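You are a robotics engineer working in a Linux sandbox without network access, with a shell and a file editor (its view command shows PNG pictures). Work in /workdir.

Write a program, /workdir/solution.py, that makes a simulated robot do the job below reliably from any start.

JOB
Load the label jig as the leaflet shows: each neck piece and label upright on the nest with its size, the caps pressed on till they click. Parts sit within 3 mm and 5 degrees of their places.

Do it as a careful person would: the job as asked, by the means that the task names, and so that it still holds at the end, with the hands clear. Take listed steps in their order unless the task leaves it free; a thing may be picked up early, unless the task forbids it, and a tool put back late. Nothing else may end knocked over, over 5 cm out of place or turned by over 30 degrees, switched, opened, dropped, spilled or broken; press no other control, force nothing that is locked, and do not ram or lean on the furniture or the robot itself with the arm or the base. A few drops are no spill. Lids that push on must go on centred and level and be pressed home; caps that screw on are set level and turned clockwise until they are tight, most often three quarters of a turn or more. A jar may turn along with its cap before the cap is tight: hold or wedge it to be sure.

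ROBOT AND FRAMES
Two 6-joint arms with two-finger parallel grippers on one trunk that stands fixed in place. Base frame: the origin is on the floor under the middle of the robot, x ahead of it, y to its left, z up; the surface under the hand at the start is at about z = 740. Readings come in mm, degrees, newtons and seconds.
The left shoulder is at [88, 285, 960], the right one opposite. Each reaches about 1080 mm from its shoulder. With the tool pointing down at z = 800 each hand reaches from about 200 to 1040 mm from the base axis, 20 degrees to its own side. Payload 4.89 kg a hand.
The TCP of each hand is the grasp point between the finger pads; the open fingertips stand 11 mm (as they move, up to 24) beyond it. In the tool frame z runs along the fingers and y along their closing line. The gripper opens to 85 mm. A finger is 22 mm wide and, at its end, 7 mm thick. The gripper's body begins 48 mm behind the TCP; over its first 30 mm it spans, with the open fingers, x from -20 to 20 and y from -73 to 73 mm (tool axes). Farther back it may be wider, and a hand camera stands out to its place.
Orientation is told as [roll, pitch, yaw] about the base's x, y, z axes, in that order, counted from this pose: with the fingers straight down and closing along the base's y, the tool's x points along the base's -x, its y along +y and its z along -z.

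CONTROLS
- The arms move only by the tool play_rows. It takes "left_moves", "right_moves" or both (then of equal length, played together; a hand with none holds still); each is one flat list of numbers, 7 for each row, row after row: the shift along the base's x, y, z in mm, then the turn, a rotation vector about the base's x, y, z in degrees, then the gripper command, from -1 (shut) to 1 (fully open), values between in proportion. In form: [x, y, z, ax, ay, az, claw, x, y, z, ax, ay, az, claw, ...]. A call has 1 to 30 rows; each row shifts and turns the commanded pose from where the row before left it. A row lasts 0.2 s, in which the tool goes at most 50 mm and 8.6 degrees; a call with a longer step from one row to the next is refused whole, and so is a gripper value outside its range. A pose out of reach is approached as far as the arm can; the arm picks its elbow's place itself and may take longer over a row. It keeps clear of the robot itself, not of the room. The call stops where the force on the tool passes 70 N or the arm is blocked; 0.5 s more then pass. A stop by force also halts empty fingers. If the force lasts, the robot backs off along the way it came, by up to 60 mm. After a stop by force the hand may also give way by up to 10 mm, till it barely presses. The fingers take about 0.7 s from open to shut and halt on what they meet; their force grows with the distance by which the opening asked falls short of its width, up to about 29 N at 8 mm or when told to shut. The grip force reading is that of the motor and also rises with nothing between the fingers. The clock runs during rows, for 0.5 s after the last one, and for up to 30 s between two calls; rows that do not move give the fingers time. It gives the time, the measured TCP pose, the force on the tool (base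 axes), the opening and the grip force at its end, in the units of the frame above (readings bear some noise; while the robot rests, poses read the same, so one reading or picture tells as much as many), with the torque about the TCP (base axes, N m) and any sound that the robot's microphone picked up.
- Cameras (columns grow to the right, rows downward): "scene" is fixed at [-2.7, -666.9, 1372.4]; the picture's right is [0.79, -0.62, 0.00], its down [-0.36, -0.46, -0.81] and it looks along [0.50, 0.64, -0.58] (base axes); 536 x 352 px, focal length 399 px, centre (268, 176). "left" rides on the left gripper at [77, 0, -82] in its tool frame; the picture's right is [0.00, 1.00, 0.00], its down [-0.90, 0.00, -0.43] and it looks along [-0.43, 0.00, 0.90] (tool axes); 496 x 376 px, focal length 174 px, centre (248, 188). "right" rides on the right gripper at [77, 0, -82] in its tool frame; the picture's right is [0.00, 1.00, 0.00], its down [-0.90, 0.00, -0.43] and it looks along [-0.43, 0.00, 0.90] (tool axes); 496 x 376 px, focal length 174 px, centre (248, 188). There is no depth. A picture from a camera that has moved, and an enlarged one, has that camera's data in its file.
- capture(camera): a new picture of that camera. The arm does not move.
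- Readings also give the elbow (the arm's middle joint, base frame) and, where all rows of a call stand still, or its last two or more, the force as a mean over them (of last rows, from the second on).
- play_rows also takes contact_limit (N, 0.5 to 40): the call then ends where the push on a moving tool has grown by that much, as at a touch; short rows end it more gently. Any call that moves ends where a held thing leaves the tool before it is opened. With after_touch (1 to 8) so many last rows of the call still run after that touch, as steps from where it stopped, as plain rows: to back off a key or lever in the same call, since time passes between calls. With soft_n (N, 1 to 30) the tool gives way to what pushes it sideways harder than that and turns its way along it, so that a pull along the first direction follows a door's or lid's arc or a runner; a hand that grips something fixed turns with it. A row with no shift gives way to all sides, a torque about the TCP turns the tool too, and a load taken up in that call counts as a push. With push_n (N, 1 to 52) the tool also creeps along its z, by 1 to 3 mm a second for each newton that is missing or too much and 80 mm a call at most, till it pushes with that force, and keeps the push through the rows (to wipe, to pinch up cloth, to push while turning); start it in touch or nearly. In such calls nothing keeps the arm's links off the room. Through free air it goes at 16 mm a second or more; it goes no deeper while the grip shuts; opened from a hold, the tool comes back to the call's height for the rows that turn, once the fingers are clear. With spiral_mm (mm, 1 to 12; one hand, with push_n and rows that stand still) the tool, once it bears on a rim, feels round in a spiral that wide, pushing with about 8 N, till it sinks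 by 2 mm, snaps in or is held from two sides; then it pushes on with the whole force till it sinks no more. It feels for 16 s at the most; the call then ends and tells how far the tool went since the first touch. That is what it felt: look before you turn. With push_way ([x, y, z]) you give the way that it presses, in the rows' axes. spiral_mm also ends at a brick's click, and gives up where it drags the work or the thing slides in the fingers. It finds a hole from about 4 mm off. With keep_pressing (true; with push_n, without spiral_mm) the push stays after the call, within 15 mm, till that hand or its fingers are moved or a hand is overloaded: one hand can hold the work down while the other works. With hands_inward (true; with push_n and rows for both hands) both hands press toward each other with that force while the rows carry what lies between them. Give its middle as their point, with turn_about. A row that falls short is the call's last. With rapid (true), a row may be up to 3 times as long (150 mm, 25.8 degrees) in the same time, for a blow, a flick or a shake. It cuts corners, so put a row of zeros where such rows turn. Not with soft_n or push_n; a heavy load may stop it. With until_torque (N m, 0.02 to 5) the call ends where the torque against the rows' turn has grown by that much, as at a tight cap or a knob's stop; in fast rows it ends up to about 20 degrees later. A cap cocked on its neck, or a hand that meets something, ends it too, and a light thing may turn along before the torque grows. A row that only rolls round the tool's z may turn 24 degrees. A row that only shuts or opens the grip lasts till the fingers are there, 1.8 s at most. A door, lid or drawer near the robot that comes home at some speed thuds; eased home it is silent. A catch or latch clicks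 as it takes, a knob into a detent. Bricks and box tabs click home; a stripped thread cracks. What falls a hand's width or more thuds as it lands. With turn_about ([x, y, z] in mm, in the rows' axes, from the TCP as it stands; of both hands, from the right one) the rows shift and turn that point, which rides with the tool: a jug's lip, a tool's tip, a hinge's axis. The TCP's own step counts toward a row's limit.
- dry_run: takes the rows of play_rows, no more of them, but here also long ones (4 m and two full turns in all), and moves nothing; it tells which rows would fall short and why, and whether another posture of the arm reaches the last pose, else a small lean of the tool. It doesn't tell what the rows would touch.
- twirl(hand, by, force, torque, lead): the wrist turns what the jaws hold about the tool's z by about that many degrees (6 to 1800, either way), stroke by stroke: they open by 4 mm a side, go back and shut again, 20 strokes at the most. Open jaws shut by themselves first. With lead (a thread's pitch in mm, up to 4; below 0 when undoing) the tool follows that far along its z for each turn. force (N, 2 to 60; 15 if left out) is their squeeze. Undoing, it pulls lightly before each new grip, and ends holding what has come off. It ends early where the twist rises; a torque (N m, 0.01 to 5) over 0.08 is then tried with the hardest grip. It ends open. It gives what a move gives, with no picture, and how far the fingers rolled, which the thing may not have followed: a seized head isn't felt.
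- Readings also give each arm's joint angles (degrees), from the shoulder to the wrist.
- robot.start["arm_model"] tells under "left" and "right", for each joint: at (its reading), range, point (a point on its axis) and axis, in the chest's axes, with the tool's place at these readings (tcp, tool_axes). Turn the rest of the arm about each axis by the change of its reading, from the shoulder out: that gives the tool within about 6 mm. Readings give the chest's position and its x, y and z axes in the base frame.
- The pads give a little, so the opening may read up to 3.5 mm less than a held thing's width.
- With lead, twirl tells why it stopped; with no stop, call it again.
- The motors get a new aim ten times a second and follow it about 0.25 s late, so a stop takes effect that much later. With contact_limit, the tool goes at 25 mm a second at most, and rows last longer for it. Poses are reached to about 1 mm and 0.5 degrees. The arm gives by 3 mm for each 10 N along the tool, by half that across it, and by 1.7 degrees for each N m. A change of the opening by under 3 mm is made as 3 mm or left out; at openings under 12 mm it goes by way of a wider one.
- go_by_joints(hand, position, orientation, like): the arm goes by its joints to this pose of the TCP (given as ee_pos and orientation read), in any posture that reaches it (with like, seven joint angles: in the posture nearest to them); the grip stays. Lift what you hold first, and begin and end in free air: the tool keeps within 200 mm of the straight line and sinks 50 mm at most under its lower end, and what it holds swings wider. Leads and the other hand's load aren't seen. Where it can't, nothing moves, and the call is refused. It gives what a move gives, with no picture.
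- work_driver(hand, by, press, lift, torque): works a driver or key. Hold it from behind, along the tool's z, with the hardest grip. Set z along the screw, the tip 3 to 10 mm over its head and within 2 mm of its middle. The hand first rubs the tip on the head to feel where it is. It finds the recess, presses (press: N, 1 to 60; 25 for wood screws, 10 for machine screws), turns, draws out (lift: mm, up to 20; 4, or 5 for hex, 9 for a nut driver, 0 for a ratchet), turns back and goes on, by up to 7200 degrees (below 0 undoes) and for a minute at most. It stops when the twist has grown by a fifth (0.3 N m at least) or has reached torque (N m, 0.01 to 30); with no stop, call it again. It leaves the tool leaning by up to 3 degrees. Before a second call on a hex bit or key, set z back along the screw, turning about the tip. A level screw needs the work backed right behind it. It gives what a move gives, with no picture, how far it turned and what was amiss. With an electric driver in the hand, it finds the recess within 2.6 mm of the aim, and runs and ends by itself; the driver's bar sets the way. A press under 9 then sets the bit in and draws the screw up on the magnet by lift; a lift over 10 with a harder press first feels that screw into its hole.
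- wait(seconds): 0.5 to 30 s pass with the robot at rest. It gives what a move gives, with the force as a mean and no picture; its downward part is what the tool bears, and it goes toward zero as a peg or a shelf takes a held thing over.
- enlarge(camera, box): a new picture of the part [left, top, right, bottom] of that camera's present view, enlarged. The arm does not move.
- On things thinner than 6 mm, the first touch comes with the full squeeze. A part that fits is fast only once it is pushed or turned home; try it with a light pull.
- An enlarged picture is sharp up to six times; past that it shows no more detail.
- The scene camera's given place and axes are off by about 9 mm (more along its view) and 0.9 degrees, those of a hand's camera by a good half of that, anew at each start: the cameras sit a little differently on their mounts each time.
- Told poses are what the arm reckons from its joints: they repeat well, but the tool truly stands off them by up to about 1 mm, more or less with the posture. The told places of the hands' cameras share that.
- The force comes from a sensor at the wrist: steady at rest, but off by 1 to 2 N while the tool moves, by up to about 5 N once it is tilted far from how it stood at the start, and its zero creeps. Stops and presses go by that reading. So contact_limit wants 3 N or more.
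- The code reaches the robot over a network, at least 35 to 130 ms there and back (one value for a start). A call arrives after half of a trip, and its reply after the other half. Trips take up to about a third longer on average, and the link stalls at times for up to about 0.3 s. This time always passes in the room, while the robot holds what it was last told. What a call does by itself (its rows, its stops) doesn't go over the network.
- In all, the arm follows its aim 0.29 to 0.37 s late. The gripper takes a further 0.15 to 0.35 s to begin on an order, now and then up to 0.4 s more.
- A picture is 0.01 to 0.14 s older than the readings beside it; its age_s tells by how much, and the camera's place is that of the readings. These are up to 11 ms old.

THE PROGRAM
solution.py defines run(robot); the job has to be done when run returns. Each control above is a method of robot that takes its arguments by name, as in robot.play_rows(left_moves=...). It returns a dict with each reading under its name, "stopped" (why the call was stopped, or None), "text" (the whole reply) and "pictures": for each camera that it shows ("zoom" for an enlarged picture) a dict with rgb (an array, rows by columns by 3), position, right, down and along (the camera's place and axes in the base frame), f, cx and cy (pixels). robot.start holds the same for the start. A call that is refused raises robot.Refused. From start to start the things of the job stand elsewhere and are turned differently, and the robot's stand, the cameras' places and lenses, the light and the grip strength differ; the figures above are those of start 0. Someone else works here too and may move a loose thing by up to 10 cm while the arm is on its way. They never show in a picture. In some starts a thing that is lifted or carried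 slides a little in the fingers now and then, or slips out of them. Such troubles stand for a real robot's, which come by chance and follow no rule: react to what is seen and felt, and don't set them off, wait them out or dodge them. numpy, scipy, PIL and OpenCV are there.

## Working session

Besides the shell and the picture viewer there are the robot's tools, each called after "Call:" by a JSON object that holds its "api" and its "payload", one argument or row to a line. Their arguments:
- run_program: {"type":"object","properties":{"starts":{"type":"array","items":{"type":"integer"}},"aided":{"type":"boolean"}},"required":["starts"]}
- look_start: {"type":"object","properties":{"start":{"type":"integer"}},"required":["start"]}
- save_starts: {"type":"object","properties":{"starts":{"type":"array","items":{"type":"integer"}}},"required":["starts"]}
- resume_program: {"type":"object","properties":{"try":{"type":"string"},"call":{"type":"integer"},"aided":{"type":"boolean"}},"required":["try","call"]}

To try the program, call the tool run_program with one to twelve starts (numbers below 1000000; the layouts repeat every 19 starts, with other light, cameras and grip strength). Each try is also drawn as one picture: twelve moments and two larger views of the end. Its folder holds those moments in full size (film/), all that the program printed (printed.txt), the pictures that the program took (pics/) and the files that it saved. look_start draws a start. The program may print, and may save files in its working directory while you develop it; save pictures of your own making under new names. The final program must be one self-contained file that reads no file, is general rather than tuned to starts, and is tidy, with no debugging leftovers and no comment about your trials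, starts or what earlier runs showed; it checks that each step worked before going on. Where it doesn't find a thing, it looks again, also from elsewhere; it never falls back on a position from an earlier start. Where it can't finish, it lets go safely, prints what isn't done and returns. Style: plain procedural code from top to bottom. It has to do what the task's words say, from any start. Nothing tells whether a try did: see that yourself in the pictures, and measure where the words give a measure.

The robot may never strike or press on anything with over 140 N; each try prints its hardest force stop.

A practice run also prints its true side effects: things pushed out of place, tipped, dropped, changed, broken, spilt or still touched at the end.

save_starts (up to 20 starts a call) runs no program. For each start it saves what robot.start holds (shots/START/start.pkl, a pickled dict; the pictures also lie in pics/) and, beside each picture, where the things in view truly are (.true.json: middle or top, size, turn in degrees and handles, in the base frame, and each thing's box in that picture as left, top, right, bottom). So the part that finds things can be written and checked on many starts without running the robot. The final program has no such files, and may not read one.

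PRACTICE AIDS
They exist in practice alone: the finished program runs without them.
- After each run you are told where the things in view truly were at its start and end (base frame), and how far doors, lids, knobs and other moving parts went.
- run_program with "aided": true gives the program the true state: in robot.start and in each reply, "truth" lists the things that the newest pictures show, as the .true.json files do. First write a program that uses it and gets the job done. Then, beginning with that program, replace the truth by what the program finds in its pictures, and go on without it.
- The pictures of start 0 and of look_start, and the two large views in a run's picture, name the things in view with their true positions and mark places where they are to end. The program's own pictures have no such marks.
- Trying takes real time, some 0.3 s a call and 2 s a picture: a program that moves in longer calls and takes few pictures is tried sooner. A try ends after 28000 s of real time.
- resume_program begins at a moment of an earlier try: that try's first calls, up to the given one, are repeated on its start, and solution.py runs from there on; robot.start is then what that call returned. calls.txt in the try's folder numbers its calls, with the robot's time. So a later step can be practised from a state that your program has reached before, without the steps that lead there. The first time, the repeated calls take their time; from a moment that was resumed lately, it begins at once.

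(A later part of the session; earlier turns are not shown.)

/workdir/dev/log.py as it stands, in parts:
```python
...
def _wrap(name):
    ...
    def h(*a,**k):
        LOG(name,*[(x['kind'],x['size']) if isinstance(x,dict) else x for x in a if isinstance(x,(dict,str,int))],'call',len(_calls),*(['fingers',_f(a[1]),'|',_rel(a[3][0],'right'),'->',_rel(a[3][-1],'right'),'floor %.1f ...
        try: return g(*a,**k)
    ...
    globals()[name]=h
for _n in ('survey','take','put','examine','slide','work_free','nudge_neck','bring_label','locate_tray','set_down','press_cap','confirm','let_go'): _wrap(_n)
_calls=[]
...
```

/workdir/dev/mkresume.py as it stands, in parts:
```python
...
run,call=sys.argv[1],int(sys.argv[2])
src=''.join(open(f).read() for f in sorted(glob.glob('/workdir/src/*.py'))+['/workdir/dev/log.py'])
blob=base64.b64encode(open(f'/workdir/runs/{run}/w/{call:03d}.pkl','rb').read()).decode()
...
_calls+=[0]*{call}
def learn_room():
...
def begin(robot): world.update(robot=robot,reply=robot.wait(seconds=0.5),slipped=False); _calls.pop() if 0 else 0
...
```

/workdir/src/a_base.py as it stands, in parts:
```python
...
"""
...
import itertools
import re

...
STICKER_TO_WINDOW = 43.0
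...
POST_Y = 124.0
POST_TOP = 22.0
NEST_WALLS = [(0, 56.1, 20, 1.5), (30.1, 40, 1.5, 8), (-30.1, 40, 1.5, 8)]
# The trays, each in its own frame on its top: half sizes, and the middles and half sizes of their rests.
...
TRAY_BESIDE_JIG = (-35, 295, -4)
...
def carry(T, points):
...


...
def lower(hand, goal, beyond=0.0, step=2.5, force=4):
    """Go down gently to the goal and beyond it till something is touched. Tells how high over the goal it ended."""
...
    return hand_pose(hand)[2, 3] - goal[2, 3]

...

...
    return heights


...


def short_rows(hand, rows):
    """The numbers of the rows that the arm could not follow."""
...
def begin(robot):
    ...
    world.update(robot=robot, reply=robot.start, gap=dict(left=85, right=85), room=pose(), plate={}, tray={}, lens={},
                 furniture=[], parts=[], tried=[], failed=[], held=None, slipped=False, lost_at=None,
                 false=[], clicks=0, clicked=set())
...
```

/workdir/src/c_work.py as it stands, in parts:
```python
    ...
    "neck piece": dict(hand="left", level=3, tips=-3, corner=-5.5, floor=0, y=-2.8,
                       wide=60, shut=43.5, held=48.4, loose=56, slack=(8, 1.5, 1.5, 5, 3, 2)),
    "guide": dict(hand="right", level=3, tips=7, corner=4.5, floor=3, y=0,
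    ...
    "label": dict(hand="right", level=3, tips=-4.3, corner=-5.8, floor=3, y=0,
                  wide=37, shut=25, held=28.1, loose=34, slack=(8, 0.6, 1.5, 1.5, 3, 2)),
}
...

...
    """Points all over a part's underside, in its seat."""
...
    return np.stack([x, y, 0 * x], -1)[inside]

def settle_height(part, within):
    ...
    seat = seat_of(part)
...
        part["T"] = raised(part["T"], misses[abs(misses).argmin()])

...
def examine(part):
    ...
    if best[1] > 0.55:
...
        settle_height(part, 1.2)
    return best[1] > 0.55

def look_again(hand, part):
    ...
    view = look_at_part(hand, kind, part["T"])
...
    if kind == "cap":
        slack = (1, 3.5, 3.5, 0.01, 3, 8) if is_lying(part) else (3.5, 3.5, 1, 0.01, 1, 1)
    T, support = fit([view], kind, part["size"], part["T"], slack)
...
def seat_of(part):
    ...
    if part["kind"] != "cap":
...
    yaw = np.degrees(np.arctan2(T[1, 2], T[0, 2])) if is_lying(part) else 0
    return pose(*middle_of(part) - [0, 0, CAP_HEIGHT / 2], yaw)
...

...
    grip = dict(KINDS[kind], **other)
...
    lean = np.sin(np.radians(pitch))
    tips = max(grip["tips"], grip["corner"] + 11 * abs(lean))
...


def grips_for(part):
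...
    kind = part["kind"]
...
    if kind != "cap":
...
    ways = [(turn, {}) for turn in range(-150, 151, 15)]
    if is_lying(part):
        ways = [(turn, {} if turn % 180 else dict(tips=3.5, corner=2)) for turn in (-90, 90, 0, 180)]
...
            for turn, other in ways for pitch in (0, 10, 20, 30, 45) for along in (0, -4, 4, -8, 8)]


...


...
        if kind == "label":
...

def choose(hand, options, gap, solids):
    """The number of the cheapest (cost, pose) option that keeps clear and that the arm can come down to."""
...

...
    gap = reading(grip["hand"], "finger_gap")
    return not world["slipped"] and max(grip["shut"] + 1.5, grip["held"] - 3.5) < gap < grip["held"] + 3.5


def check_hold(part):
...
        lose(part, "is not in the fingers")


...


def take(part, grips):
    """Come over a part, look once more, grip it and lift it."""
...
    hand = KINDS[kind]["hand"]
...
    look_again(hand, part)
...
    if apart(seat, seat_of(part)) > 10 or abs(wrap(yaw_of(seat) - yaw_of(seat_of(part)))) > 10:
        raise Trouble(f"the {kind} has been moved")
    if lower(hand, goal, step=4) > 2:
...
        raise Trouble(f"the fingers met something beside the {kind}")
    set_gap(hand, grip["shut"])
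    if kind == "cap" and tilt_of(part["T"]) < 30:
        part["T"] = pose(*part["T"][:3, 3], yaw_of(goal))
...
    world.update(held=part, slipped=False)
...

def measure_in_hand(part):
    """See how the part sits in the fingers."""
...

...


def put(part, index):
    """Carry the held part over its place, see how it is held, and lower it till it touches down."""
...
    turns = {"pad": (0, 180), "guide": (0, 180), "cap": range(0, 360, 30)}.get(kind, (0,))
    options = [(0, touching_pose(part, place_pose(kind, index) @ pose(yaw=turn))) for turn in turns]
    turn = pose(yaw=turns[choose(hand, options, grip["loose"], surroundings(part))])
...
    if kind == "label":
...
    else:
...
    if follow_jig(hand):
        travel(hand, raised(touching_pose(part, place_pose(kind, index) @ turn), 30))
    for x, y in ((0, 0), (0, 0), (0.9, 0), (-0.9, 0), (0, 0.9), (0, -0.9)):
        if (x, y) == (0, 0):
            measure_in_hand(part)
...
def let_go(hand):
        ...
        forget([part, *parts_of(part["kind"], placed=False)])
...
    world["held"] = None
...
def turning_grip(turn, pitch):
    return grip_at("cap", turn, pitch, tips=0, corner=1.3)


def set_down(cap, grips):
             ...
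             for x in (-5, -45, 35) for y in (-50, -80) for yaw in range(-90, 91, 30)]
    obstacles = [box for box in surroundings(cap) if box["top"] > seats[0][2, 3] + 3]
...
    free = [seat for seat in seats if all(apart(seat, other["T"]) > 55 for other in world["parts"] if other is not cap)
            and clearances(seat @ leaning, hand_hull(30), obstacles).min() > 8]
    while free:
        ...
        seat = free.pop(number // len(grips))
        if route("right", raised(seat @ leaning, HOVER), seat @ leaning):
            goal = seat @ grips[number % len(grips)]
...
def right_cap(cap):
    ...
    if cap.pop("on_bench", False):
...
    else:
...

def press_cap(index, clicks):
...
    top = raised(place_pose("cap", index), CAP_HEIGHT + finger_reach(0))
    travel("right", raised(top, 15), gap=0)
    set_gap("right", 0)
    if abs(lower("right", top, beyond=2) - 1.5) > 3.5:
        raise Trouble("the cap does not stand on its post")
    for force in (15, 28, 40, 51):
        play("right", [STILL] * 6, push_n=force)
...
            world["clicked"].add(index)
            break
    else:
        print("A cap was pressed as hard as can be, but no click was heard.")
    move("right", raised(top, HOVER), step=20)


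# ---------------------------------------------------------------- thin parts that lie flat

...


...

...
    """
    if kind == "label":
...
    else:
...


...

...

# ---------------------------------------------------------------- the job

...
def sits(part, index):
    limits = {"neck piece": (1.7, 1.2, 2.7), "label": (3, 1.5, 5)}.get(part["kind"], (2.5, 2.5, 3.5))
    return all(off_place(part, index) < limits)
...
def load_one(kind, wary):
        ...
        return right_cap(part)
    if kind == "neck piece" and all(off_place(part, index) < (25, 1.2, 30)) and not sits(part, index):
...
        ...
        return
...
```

```bash
cd /workdir && cp -r src src_030 && python3 - <<'E'
def sub(s, old, new):
    assert s.count(old) == 1, (s.count(old), old)
    return s.replace(old, new)

s = open('src/a_base.py').read()
s = sub(s, "TRAY_HALF = (165, 137)", "TRAY_HALF = (165, 134.5)")
s = sub(s, "import itertools\n", "import heapq\nimport itertools\n")
s = sub(s, "POST_Y = 124.0\n", "LANE_X = 6.0\nPOST_Y = 124.0\n")
s = sub(s, '''    waypoints = [raised(goal, 5)] if hand_pose(hand)[2, 3] > goal[2, 3] + 7 else []
    move(hand, *waypoints, raised(goal, -beyond), step=step, contact_limit=force)
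''', '''    move(hand, raised(goal, 5), raised(goal, -beyond), step=step, contact_limit=force)
''')
a = s.index("def ground(points, solids):"); b = s.index("def short_rows")
s = s[:a] + '''def terrain(solids):
    """A map of how high the solids reach, a mm to the pixel."""
    heights = np.zeros((1200, 1800), np.float32)
    for box in sorted(solids, key=lambda box: box["top"]):
        corners = carry(inverse(box["into"]), list(itertools.product(*zip(-box["half"], box["half"]))))
        hull = cv2.convexHull(np.round(corners[:, 1::-1] + [900, 0]).astype(np.int32))
        cv2.fillConvexPoly(heights, hull, float(box["top"]))
    return heights


def ground(heights, points):
    """How high the map is under each point."""
    rows, columns = np.round(points[..., 0]).astype(int), np.round(points[..., 1]).astype(int) + 900
    return heights[rows.clip(0, 1199), columns.clip(0, 1799)]


''' + s[b:]
s = sub(s, '''    """Points of the frame T, told in the frame that T is told in."""
    return np.asarray(points, float) @ T[:3, :3].T + T[:3, 3]
''', '''    """Points of the frame T, or of each in a stack of frames, told in the frame that T is told in."""
    shift = T[:3, 3] if T.ndim == 2 else T[:, None, :3, 3]
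    return np.asarray(points, float) @ np.swapaxes(T[..., :3, :3], -1, -2) + shift
''')
open('src/a_base.py', 'w').write(s)

s = open('src/c_work.py').read()
s = sub(s, "wide=62, shut=43.5", "wide=60, shut=43.5")
s = sub(s, "wide=40, shut=25", "wide=37, shut=25")
s = sub(s, '''    misses = ground(carry(seat, footprint(part["kind"])), surroundings(part)) - seat[2, 3]
    if abs(misses).min() < within and tilt_of(seat) < 4:
''', '''    misses = ground(terrain(surroundings(part)), carry(seat, footprint(part["kind"], -1))) - seat[2, 3]
    if abs(misses).min() < within and tilt_of(seat) < 1:
''')
s = sub(s, '''        part["T"] = best[0]
        settle_height(part, 1.2)
''', '''        part.update(T=best[0], examined=True)
        settle_height(part, 1.2)
''')
s = sub(s, '''    slack = LOOSE_SLACK
    if kind == "cap":
''', '''    slack = (10, 10, 0.1, 10, 0.1, 0.1) if part.get("examined") else LOOSE_SLACK
    if kind == "cap":
''')
s = sub(s, '''        return T if tilt_of(T) > 4 else levelled(T)
''', '''        return T if tilt_of(T) > (2 if part.get("examined") else 4) else levelled(T)
''')
a = s.index("def grip_at("); b = s.index("def choose(")
s = s[:a] + '''def grip_at(kind, turn, pitch, along=0.0, wider=0.0, cost=0.0, **other):
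    """A way to grip: the kind's figures, a cost, and the hand's pose in the part's seat."""
    grip = dict(KINDS[kind], **other)
    grip.update({gap: grip[gap] + wider for gap in ("wide", "shut", "held", "loose")})
    lean = np.sin(np.radians(pitch))
    tips = max(grip["tips"], grip["corner"] + 11 * abs(lean))
    G = pose(0, grip["y"], tips, turn) @ pose(along - 4 * lean, pitch=pitch) @ pose(z=finger_reach(grip["held"]))
    return dict(grip, cost=cost + abs(pitch) + abs(along), pose=G)


def grips_for(part):
    """The ways to grip a part."""
    kind = part["kind"]
    if kind in THIN:
        return free_pinches(part)
    if kind != "cap":
        return [grip_at(kind, turn, pitch) for turn in (0, 180) for pitch in (0, 10, 20, 30, 45, 57)]
    ways = [(turn, {}) for turn in range(-150, 151, 15)]
    if is_lying(part):
        ways = [(turn, {} if turn % 180 else dict(tips=3.5, corner=2)) for turn in (-90, 90, 0, 180)]
    return [grip_at(kind, turn, pitch, along, cost=-pitch / 2, **other)
            for turn, other in ways for pitch in (0, 10, 20, 30, 45) for along in (0, -4, 4, -8, 8)]


def fingertips(narrow, wide):
    """Points on the ends of the fingers, which shut from one opening to the other."""
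    return np.array([(x, side * y, z - finger_reach(narrow)) for side in (-1, 1) for x in np.linspace(-12, 12, 7)
                     for z, inner, outer in ((0, 1.5, 5.5), (3, 0, 8), (10, 0, 16), (20, 0, 16))
                     for y in np.linspace(narrow / 2 + inner, wide / 2 + outer, 4)])


def pinches(part):
    """The ways to pinch a thin part, anywhere along its edges, each with the points of its fingertips."""
    kind, grips = part["kind"], []
    for turn, pitch, along, shallow in itertools.product((0, 180, 90, -90), (0, 10, 20, 30, 45, -30),
                                                         range(-36, 37, 3), (0, 1.1)):
        figures = dict(tips=KINDS[kind]["tips"] + shallow, corner=KINDS[kind]["corner"] + shallow, cost=15 * shallow)
        if kind == "label":
            half = LABEL_HALF_LENGTH[part["size"]], 14.25
            if turn % 180:
                half, figures = half[::-1], dict(figures, wider=2 * (half[0] - half[1]), cost=figures["cost"] + 25)
            grip = grip_at(kind, turn, pitch, along, **figures)
            edge = carry(inverse(grip["pose"]) @ pose(yaw=turn), grid(half[0], 1)[:, None] * [1, 0, 0])
            held = ((abs(edge[:, 0]) < 11) & (edge[:, 2] > 3 - finger_reach(grip["held"]))).sum()
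            if held >= 6 and abs(yaw_of(pose(yaw=-90) @ grip["pose"])) < 150:
                grips.append(dict(grip, cost=grip["cost"] + 3 * max(0, 14 - held)))
        elif turn % 180 == 0 and abs(along) < 25:
            aside = along if turn == 0 else -along
            figures.update(y=KINDS[kind]["y"] + 0.0036 * along ** 2, wider=-0.004 * along ** 2)
            grips.append(grip_at(kind, turn + 0.32 * aside, pitch, along, **figures))
    return grips, np.array([carry(grip["pose"], fingertips(grip["held"], grip["wide"])) for grip in grips])


def stand_free(heights, T, points):
    """Which of these sets of points, in the frame T, stand clear of the ground."""
    points = carry(T, points)
    return (points[..., 2] > ground(heights, points) + 0.3).all(-1)


def free_pinches(part):
    """The pinches that have room for the fingertips beside and under the edges, and that have not failed twice."""
    seat, heights = seat_of(part), terrain(surroundings(part))
    grips, tips = pinches(part)
    free, roomy = (stand_free(area, seat, tips) for area in (heights, ndimage.maximum_filter(heights, 5)))
    return [dict(grip, cost=grip["cost"] + 30 * (not is_roomy)) for grip, is_free, is_roomy in zip(grips, free, roomy)
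            if is_free and failures(seat @ grip["pose"]) < 2]


''' + s[b:]
a = s.index("def holds("); b = s.index("def measure_in_hand(")
s = s[:a] + '''def holds(part):
    grip = part["grip"]
    gap = reading(grip["hand"], "finger_gap")
    return not world["slipped"] and max(grip["shut"] + 1.5, grip["held"] - 3.5) < gap < grip["held"] + 3.5


def check_hold(part):
    if not holds(part):
        lose(part, "is not in the fingers")


def failures(G):
    """How often a grip has failed with the fingertips about as they stand at G, whichever way round."""
    corners = list(itertools.product((-11, 11), (-15, 15), [-23]))
    return sum(np.linalg.norm(abs(carry(inverse(G) @ bad, corners)) - [11, 15, 23], axis=1).max() < 6.5
               for bad in world["failed"])


def take(part, grips):
    """Come over a part, look once more, grip it and lift it."""
    kind, seat = part["kind"], seat_of(part)
    hand = KINDS[kind]["hand"]
    options = [(grip["cost"] + 60 * failures(seat @ grip["pose"]), seat @ grip["pose"]) for grip in grips]
    grip = grips[choose(hand, options, grips[0]["wide"], world["furniture"] if kind in THIN else surroundings(part))]
    travel(hand, raised(seat @ grip["pose"], HOVER), gap=grip["wide"])
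    look_again(hand, part)
    settle_height(part, 1.2 if part.get("examined") and kind in THIN else 2.5)
    goal = seat_of(part) @ grip["pose"]
    if apart(seat, seat_of(part)) > 10 or abs(wrap(yaw_of(seat) - yaw_of(seat_of(part)))) > 10:
        raise Trouble(f"the {kind} has been moved")
    if lower(hand, goal, step=4) > 2:
        world["failed"].append(goal)
        raise Trouble(f"the fingers met something beside the {kind}")
    set_gap(hand, grip["shut"])
    if kind == "cap" and tilt_of(part["T"]) < 30:
        part["T"] = pose(*part["T"][:3, 3], yaw_of(goal))
    part.update(grip=grip, in_hand=inverse(hand_pose(hand)) @ part["T"], home=part["T"])
    world.update(held=part, slipped=False)
    if holds(part):
        rise(hand, HOVER / 2 if kind == "label" else HOVER)
    if not holds(part):
        world["failed"].append(goal)
    check_hold(part)


def release(part):
    """Open the fingers, at first by a little for a thin part, which clings to them, and rise."""
    grip = part["grip"]
    part["T"] = hand_pose(grip["hand"]) @ part["in_hand"]
    if part["kind"] in THIN:
        set_gap(grip["hand"], grip["held"] + 3.1)
    set_gap(grip["hand"], grip["loose"])
    world["held"] = None
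    rise(grip["hand"], HOVER)


''' + s[b:]
s = sub(s, '''    grip = KINDS[part["kind"]]
    G = T @ inverse(part["in_hand"])
''', '''    grip = part["grip"]
    G = T @ inverse(part["in_hand"])
''')
s = sub(s, '''def put(part, index):
    """Carry the held part over its place, see how it is held, and lower it till it touches down."""
    kind = part["kind"]
    grip, hand = KINDS[kind], KINDS[kind]["hand"]
''', '''def bring_label(label, goal):
    """Carry a label low and crosswise along the lane between the guides, where it cannot fall into a gap."""
    hand, solids = label["grip"]["hand"], surroundings(label)
    plate, grip = world["plate"][hand], inverse(label["in_hand"])
    start, end = (inverse(plate) @ G @ label["in_hand"] for G in (hand_pose(hand), goal))
    across = min((0, 180), key=lambda yaw: abs(yaw_of(plate @ pose(yaw=yaw) @ grip)))
    lane = [(LANE_X, np.clip(start[1, 3], -190, 190)), (LANE_X, end[1, 3])] if apart(start, end) > 30 else []
    corners = carry(label["in_hand"], footprint("label")[::7])
    hull = np.concatenate([hand_hull(label["grip"]["held"]), np.pad(corners, ((0, 0), (0, 1)))]) + [0, 0, 0, 2.5]
    for height in (end[2, 3], 48):
        way = [at_height(start, max(start[2, 3], height)), *(pose(*at, height, across) for at in [*lane, end[:2, 3]])]
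        way = [hand_pose(hand), *(plate @ T @ grip for T in [*way, at_height(end, height), end])]
        rows = [row for A, B in zip(way, way[1:]) if abs(A - B).max() > 0.1
                for row in rows_between(A, B, 40, 23) + [STILL]]
        fine = [row for A, B in zip(way, way[1:]) for row in rows_between(A, B, 8)]
        if all(fits(G, hull, solids) for G in poses_along(way[0], fine)) and not short_rows(hand, rows[:30]):
            play(hand, rows, rapid=True)
            return check_hold(label)
    return travel(hand, goal)


def put(part, index):
    """Carry the held part over its place, see how it is held, and lower it till it touches down."""
    kind, grip = part["kind"], part["grip"]
    hand = grip["hand"]
''')
s = sub(s, '''    travel(hand, raised(touching_pose(part, place_pose(kind, index) @ turn), 30))
    if follow_jig(hand):
''', '''    goal = touching_pose(part, place_pose(kind, index) @ turn)
    if kind == "label":
        bring_label(part, raised(goal, 6))
    else:
        travel(hand, raised(goal, 30))
    if follow_jig(hand):
''')
s = s.replace('holds(part["kind"])', 'holds(part)')
s = sub(s, '''set_gap(hand, max(KINDS[part["kind"]]["loose"], reading(hand, "finger_gap") + 6))''',
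        '''set_gap(hand, max(part["grip"]["loose"], reading(hand, "finger_gap") + 6))''')
s = sub(s, '''    return grip_at("cap", turn, pitch, tips=0, corner=1.3)
''', '''    return grip_at("cap", turn, pitch, tips=0, corner=1.3)
''')
s = sub(s, '''    obstacles = [box for box in surroundings(cap) if box["top"] > seats[0][2, 3] + 3]
''', '''    obstacles = [box for box in surroundings(cap) if box["top"] > seats[0][2, 3] + 3]
    leaning = turning_grip(0, TURN_FROM)["pose"]
''')
s = sub(s, "clearances(seat @ turning_grip(0, TURN_FROM), ", "clearances(seat @ leaning, ")
s = sub(s, "raised(seat @ turning_grip(0, TURN_FROM), HOVER), seat @ turning_grip(0, TURN_FROM))", "raised(seat @ leaning, HOVER), seat @ leaning)")
s = sub(s, "take(cap, [(0, turning_grip(turn, TURN_FROM)) for turn in turns])", "take(cap, [turning_grip(turn, TURN_FROM) for turn in turns])")
s = sub(s, "set_down(cap, [turning_grip(0, TURN_TO)])", 'set_down(cap, [turning_grip(0, TURN_TO)["pose"]])')

a = s.index("def press_cap("); b = s.index("# ---------------------------------------------------------------- the job")
s = s[:a] + '''def press_cap(index, clicks):
    """Press the cap home with the shut fingertips, harder and harder till it has clicked."""
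    top = raised(place_pose("cap", index), CAP_HEIGHT + finger_reach(0))
    travel("right", raised(top, 15), gap=0)
    set_gap("right", 0)
    if abs(lower("right", top, beyond=2) - 1.5) > 3.5:
        raise Trouble("the cap does not stand on its post")
    for force in (15, 28, 40, 51):
        play("right", [STILL] * 6, push_n=force)
        if world["clicks"] > clicks or index in world["clicked"]:
            world["clicked"].add(index)
            break
    else:
        print("A cap was pressed as hard as can be, but no click was heard.")
    move("right", raised(top, HOVER), step=20)


# ---------------------------------------------------------------- thin parts that lie flat

NECK_PRESS = pose(0, -5, 1.5, 90), 50


def slides(kind):
    """The ways to slide a thin part: the fingertips' pose in its seat, their opening, and its poses step by step.

    A neck piece follows fingertips that press on it. A label is pushed by the fingertips' sharp sides.
    """
    if kind == "label":
        moves = [(pose(yaw=way) @ pose(-edge - 11), gap, pose(yaw=way) @ pose(3, 0, 0, bend) @ pose(yaw=-way))
                 for way, edge, gap in ((0, 28.5, 12), (180, 28.5, 12), (90, 14.3, 30), (270, 14.3, 30))
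                 for bend in (0, 1, -1, 2, -2, 3.5, -3.5)]
    else:
        steps = [pose(yaw=way) @ pose(3) @ pose(yaw=-way) for way in range(0, 360, 30)] + [pose(yaw=3), pose(yaw=-3)]
        moves = [(*NECK_PRESS, step) for step in steps]
    return [(fingers, gap, np.array([np.linalg.matrix_power(step, n) for n in range(31)]))
            for fingers, gap, step in moves]


def trace_slide(heights, T, body, fingers, gap, steps):
    """Follow a slide from the level pose T, as far as nothing is in the way; body: the part's underside in T.

    Gives for each step the pose, how low the fingertips can stay, whether the part lies flat, and whether it is borne.
    """
    way = T @ steps
    under = ground(heights, carry(way, body)) - T[2, 3]
    flat = (under < 0.9).all(1)
    tips = np.concatenate([fingertips(gap, gap) + [x, 0, finger_reach(gap)] for x in (0, -3)])
    floor = (ground(heights, carry(way @ fingers, tips)) - tips[:, 2]).max(1)
    floor = np.maximum(np.maximum.accumulate(floor), T[2, 3] - 2.5)
    edge = body[np.argsort(np.linalg.norm(body[:, :2] - fingers[:2, 3], axis=1))[:3], 2].min()
    free = ((under < body[:, 2] + 1.2).all(1) & (flat | ~np.maximum.accumulate(flat))
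            & (floor < T[2, 3] + edge + fingers[2, 3] + 0.9))
    angles = np.radians(range(0, 360, 45))
    reaches = body[:, :2] @ [np.cos(angles), np.sin(angles)]
    borne = np.where(under[..., None] > -0.9, reaches, 0).max(1).min(1) > 4
    count = np.logical_and.accumulate(free).sum()
    return way[:count], floor[:count], flat[:count], borne[:count]


def plan_slides(part, place):
    """Yield first slides, best first, of ways that lead a thin part to where it can be pinched or to its place."""
    kind, heights = part["kind"], terrain(surroundings(part))
    seat, moves = seat_of(part), slides(kind)
    body = carry(seat, footprint(kind, -0.5, 4 if kind == "label" else 7))
    level = ground(heights, body[body[:, 2] < body[:, 2].min() + 1.5]).max()
    start = at_height(levelled(seat), min(level, body[:, 2].min() + 1.5))
    body = carry(inverse(start), body)
    body[:, 2] = body[:, 2].clip(0) * (tilt_of(seat) > 1)
    if kind == "label" and apart(start, place) < 25:
        def error(T):
            return np.linalg.norm((carry(T, body) - carry(place, body))[:, :2], axis=1).mean()
        nudges = [(error(way[n]), fingers, gap, way[:n + 1], floor[n]) for fingers, gap, steps in moves
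                  for way, floor, _, _ in [trace_slide(heights, start, body, fingers, gap, steps)]
                  for n in range(1, len(way)) if error(way[n]) < error(start) - 1]
        yield from (nudge[1:] for nudge in sorted(nudges, key=lambda nudge: nudge[0])[:12])
    grips, tips = pinches(part)
    tips = tips[[number for number, grip in enumerate(grips) if grip["cost"] < 60 and pitch_of(grip["pose"]) == 0]]
    roomy = ndimage.maximum_filter(heights, 5)
    queue, known, order = [(0, 0, start, None, False)], set(), itertools.count(1)
    while queue and len(known) < 12000:
        cost, _, T, first, arrived = heapq.heappop(queue)
        if arrived:
            yield first
            continue
        for fingers, gap, steps in moves:
            way, floor, flat, borne = trace_slide(heights, T, body * [1, 1, first is None], fingers, gap, steps)
            for n in range(1, len(way)):
                if not borne[n] and flat[n]:
                    break
                cell = tuple(np.round([*way[n][:2, 3] / 5, yaw_of(way[n]) / 12]))
                if flat[n] and cell not in known:
                    overhangs = ground(heights, carry(way[n], body)).min() < T[2, 3] - 3
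                    arrived = overhangs and stand_free(roomy, way[n], tips).any()
                    if arrived or n % 5 == 0 or n == len(way) - 1:
                        known.add(cell)
                        slide = first or (fingers, gap, way[:n + 1], floor[n])
                        heapq.heappush(queue, (cost + 40 + n - 1000 * arrived, next(order), way[n], slide, arrived))
                    if arrived:
                        break


def slide(part, fingers, gap, way, floor):
    """Bring the fingertips down by feel and slide a thin part through the poses of the way. Tells whether it could."""
    hand, pushed = KINDS[part["kind"]]["hand"], part["kind"] == "label"
    tips = [way[0] @ fingers @ pose(-3 * pushed), *(T @ fingers for T in way[1:])]
    paths = [[at_height(T @ pose(yaw=turn), floor + finger_reach(gap)) for T in tips] for turn in (0, 180)]
    path = min(paths, key=lambda path: max(abs(yaw_of(G)) for G in path))
    if not route(hand, raised(path[0], 15), path[0], path[-1]):
        return False
    travel(hand, raised(path[0], 15), gap=gap)
    set_gap(hand, gap)
    felt = lower(hand, path[0], beyond=2.5, force=3)
    if felt > 2.5:
        raise Trouble(f"the fingers met something at the {part['kind']}")
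    depth = 0.7 if felt < -1.9 else (0.8 if pushed else 1.5) - felt
    move(hand, raised(path[0], 1.5))
    for lift in (0, 0.6, 1.2, 1.8):
        nearest = min(range(len(path)), key=lambda n: apart(path[n], hand_pose(hand)))
        rest = [raised(G, lift - depth) for G in path[max(0, nearest - 1):]]
        if not move(hand, *rest, step=5, contact_limit=3.5 if felt < -1.9 else 9):
            break
    part["T"] = way[-1]
    rise(hand, HOVER)
    return True


def nudge_neck(piece, place):
    """Slide a neck piece that lies on its pad to its place, and a little on, since it lags behind the fingers."""
    seat = levelled(piece["T"])
    way = at_height(inverse(seat) @ place, 0)
    lag = pose(*way[:2, 3] / max(np.hypot(*way[:2, 3]), 1.5) * 1.1, 0, np.clip(yaw_of(way), -1.8, 1.8))
    slide(piece, *NECK_PRESS, [seat, seat @ levelled(way) @ lag], seat[2, 3] + 1.5)


def work_free(part, place):
    """Slide a thin part that cannot be pinched where it lies a step toward where it can."""
    plans = itertools.islice(plan_slides(part, place), 30)
    if not any(slide(part, *plan) for plan in plans):
        raise Trouble(f"the {part['kind']} lies where it can neither be pinched nor slid")


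''' + s[b:]
s = sub(s, '''def footprint(kind, grown=0.0):
    """Points all over a part's underside, in its seat."""
    x, y = np.meshgrid(grid(140, 2), grid(40, 2))
    inside = in_neck(x, y, grown) if kind == "neck piece" else in_box(x, y, *(extent(kind)[:2] + grown))
''', '''def footprint(kind, grown=0.0, spacing=2):
    """Points all over a part's underside, in its seat."""
    x, y = np.meshgrid(*(np.linspace(-half, half, int(2 * half / spacing) + 1) for half in extent(kind)[:2] + grown))
    inside = in_neck(x, y, grown) | (kind != "neck piece")
''')
a = s.index('    if kind == "neck piece" and all(off_place'); b = s.index("def load_all(")
s = s[:a] + '''    if kind == "neck piece" and all(off_place(part, index) < (25, 1.2, 30)) and not sits(part, index):
        nudge_neck(part, place_pose(kind, index))
    elif not sits(part, index):
        grips = grips_for(part)
        if not grips and not wary:
            raise Trouble(f"there seems to be no room to grip the {kind}")
        if not grips:
            return work_free(part, place_pose(kind, index))
        take(part, grips)
        put(part, index)
    elif kind != "cap":
        part["place"] = index
        return
    if kind == "cap":
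        press_cap(index, clicks)
    confirm(part, index)


''' + s[b:]
s = sub(s, '''(1.8, 1.2, 3), "label"''', '''(1.7, 1.2, 2.7), "label"''')
open('src/c_work.py', 'w').write(s)
s = open('src/a_base.py').read()
s = sub(s, "blocked=[]", "failed=[]")
open('src/a_base.py', 'w').write(s)
s = open('dev/log.py').read()
s = s.replace("'drag',", "'slide','work_free','nudge_neck','bring_label',")
s = s.replace("LOG(name,*[(x['kind'],x['size']) if isinstance(x,dict) else x for x in a if isinstance(x,(dict,str,int))],'call',len(_calls))",
 "LOG(name,*[(x['kind'],x['size']) if isinstance(x,dict) else x for x in a if isinstance(x,(dict,str,int))],'call',len(_calls),*(['fingers',_f(a[1]),'|',_rel(a[3][0],'right'),'->',_rel(a[3][-1],'right'),'floor %.1f'%(a[4]-752)] if name=='slide' else []))")
open('dev/log.py', 'w').write(s)
s = open('dev/mkresume.py').read()
s = s.replace('''def learn_room(): world.update(pickle.loads(base64.b64decode("{blob}")))''', '''def learn_room():
    world.update(pickle.loads(base64.b64decode("{blob}"))); world.setdefault('failed',[])''')
open('dev/mkresume.py', 'w').write(s)
E
./build.sh dev/log.py; grep -n "blocked\|same_grip" src/*.py; grep "load_one label" runs/030_start{16,22,23}/log.txt
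```

```text
runs/030_start16/log.txt: 459.9 == load_one label call 486
runs/030_start16/log.txt: 480.3 == load_one label call 503
runs/030_start16/log.txt: 500.1 == load_one label call 520
runs/030_start16/log.txt: 519.7 == load_one label call 537
runs/030_start22/log.txt: 442.4 == load_one label call 466
runs/030_start22/log.txt: 463.0 == load_one label call 483
runs/030_start22/log.txt: 480.9 == load_one label call 500
runs/030_start22/log.txt: 500.4 == load_one label call 517
runs/030_start23/log.txt: 449.2 == load_one label call 489
runs/030_start23/log.txt: 469.1 == load_one label call 506
runs/030_start23/log.txt: 487.4 == load_one label call 523
runs/030_start23/log.txt: 506.2 == load_one label call 540
```

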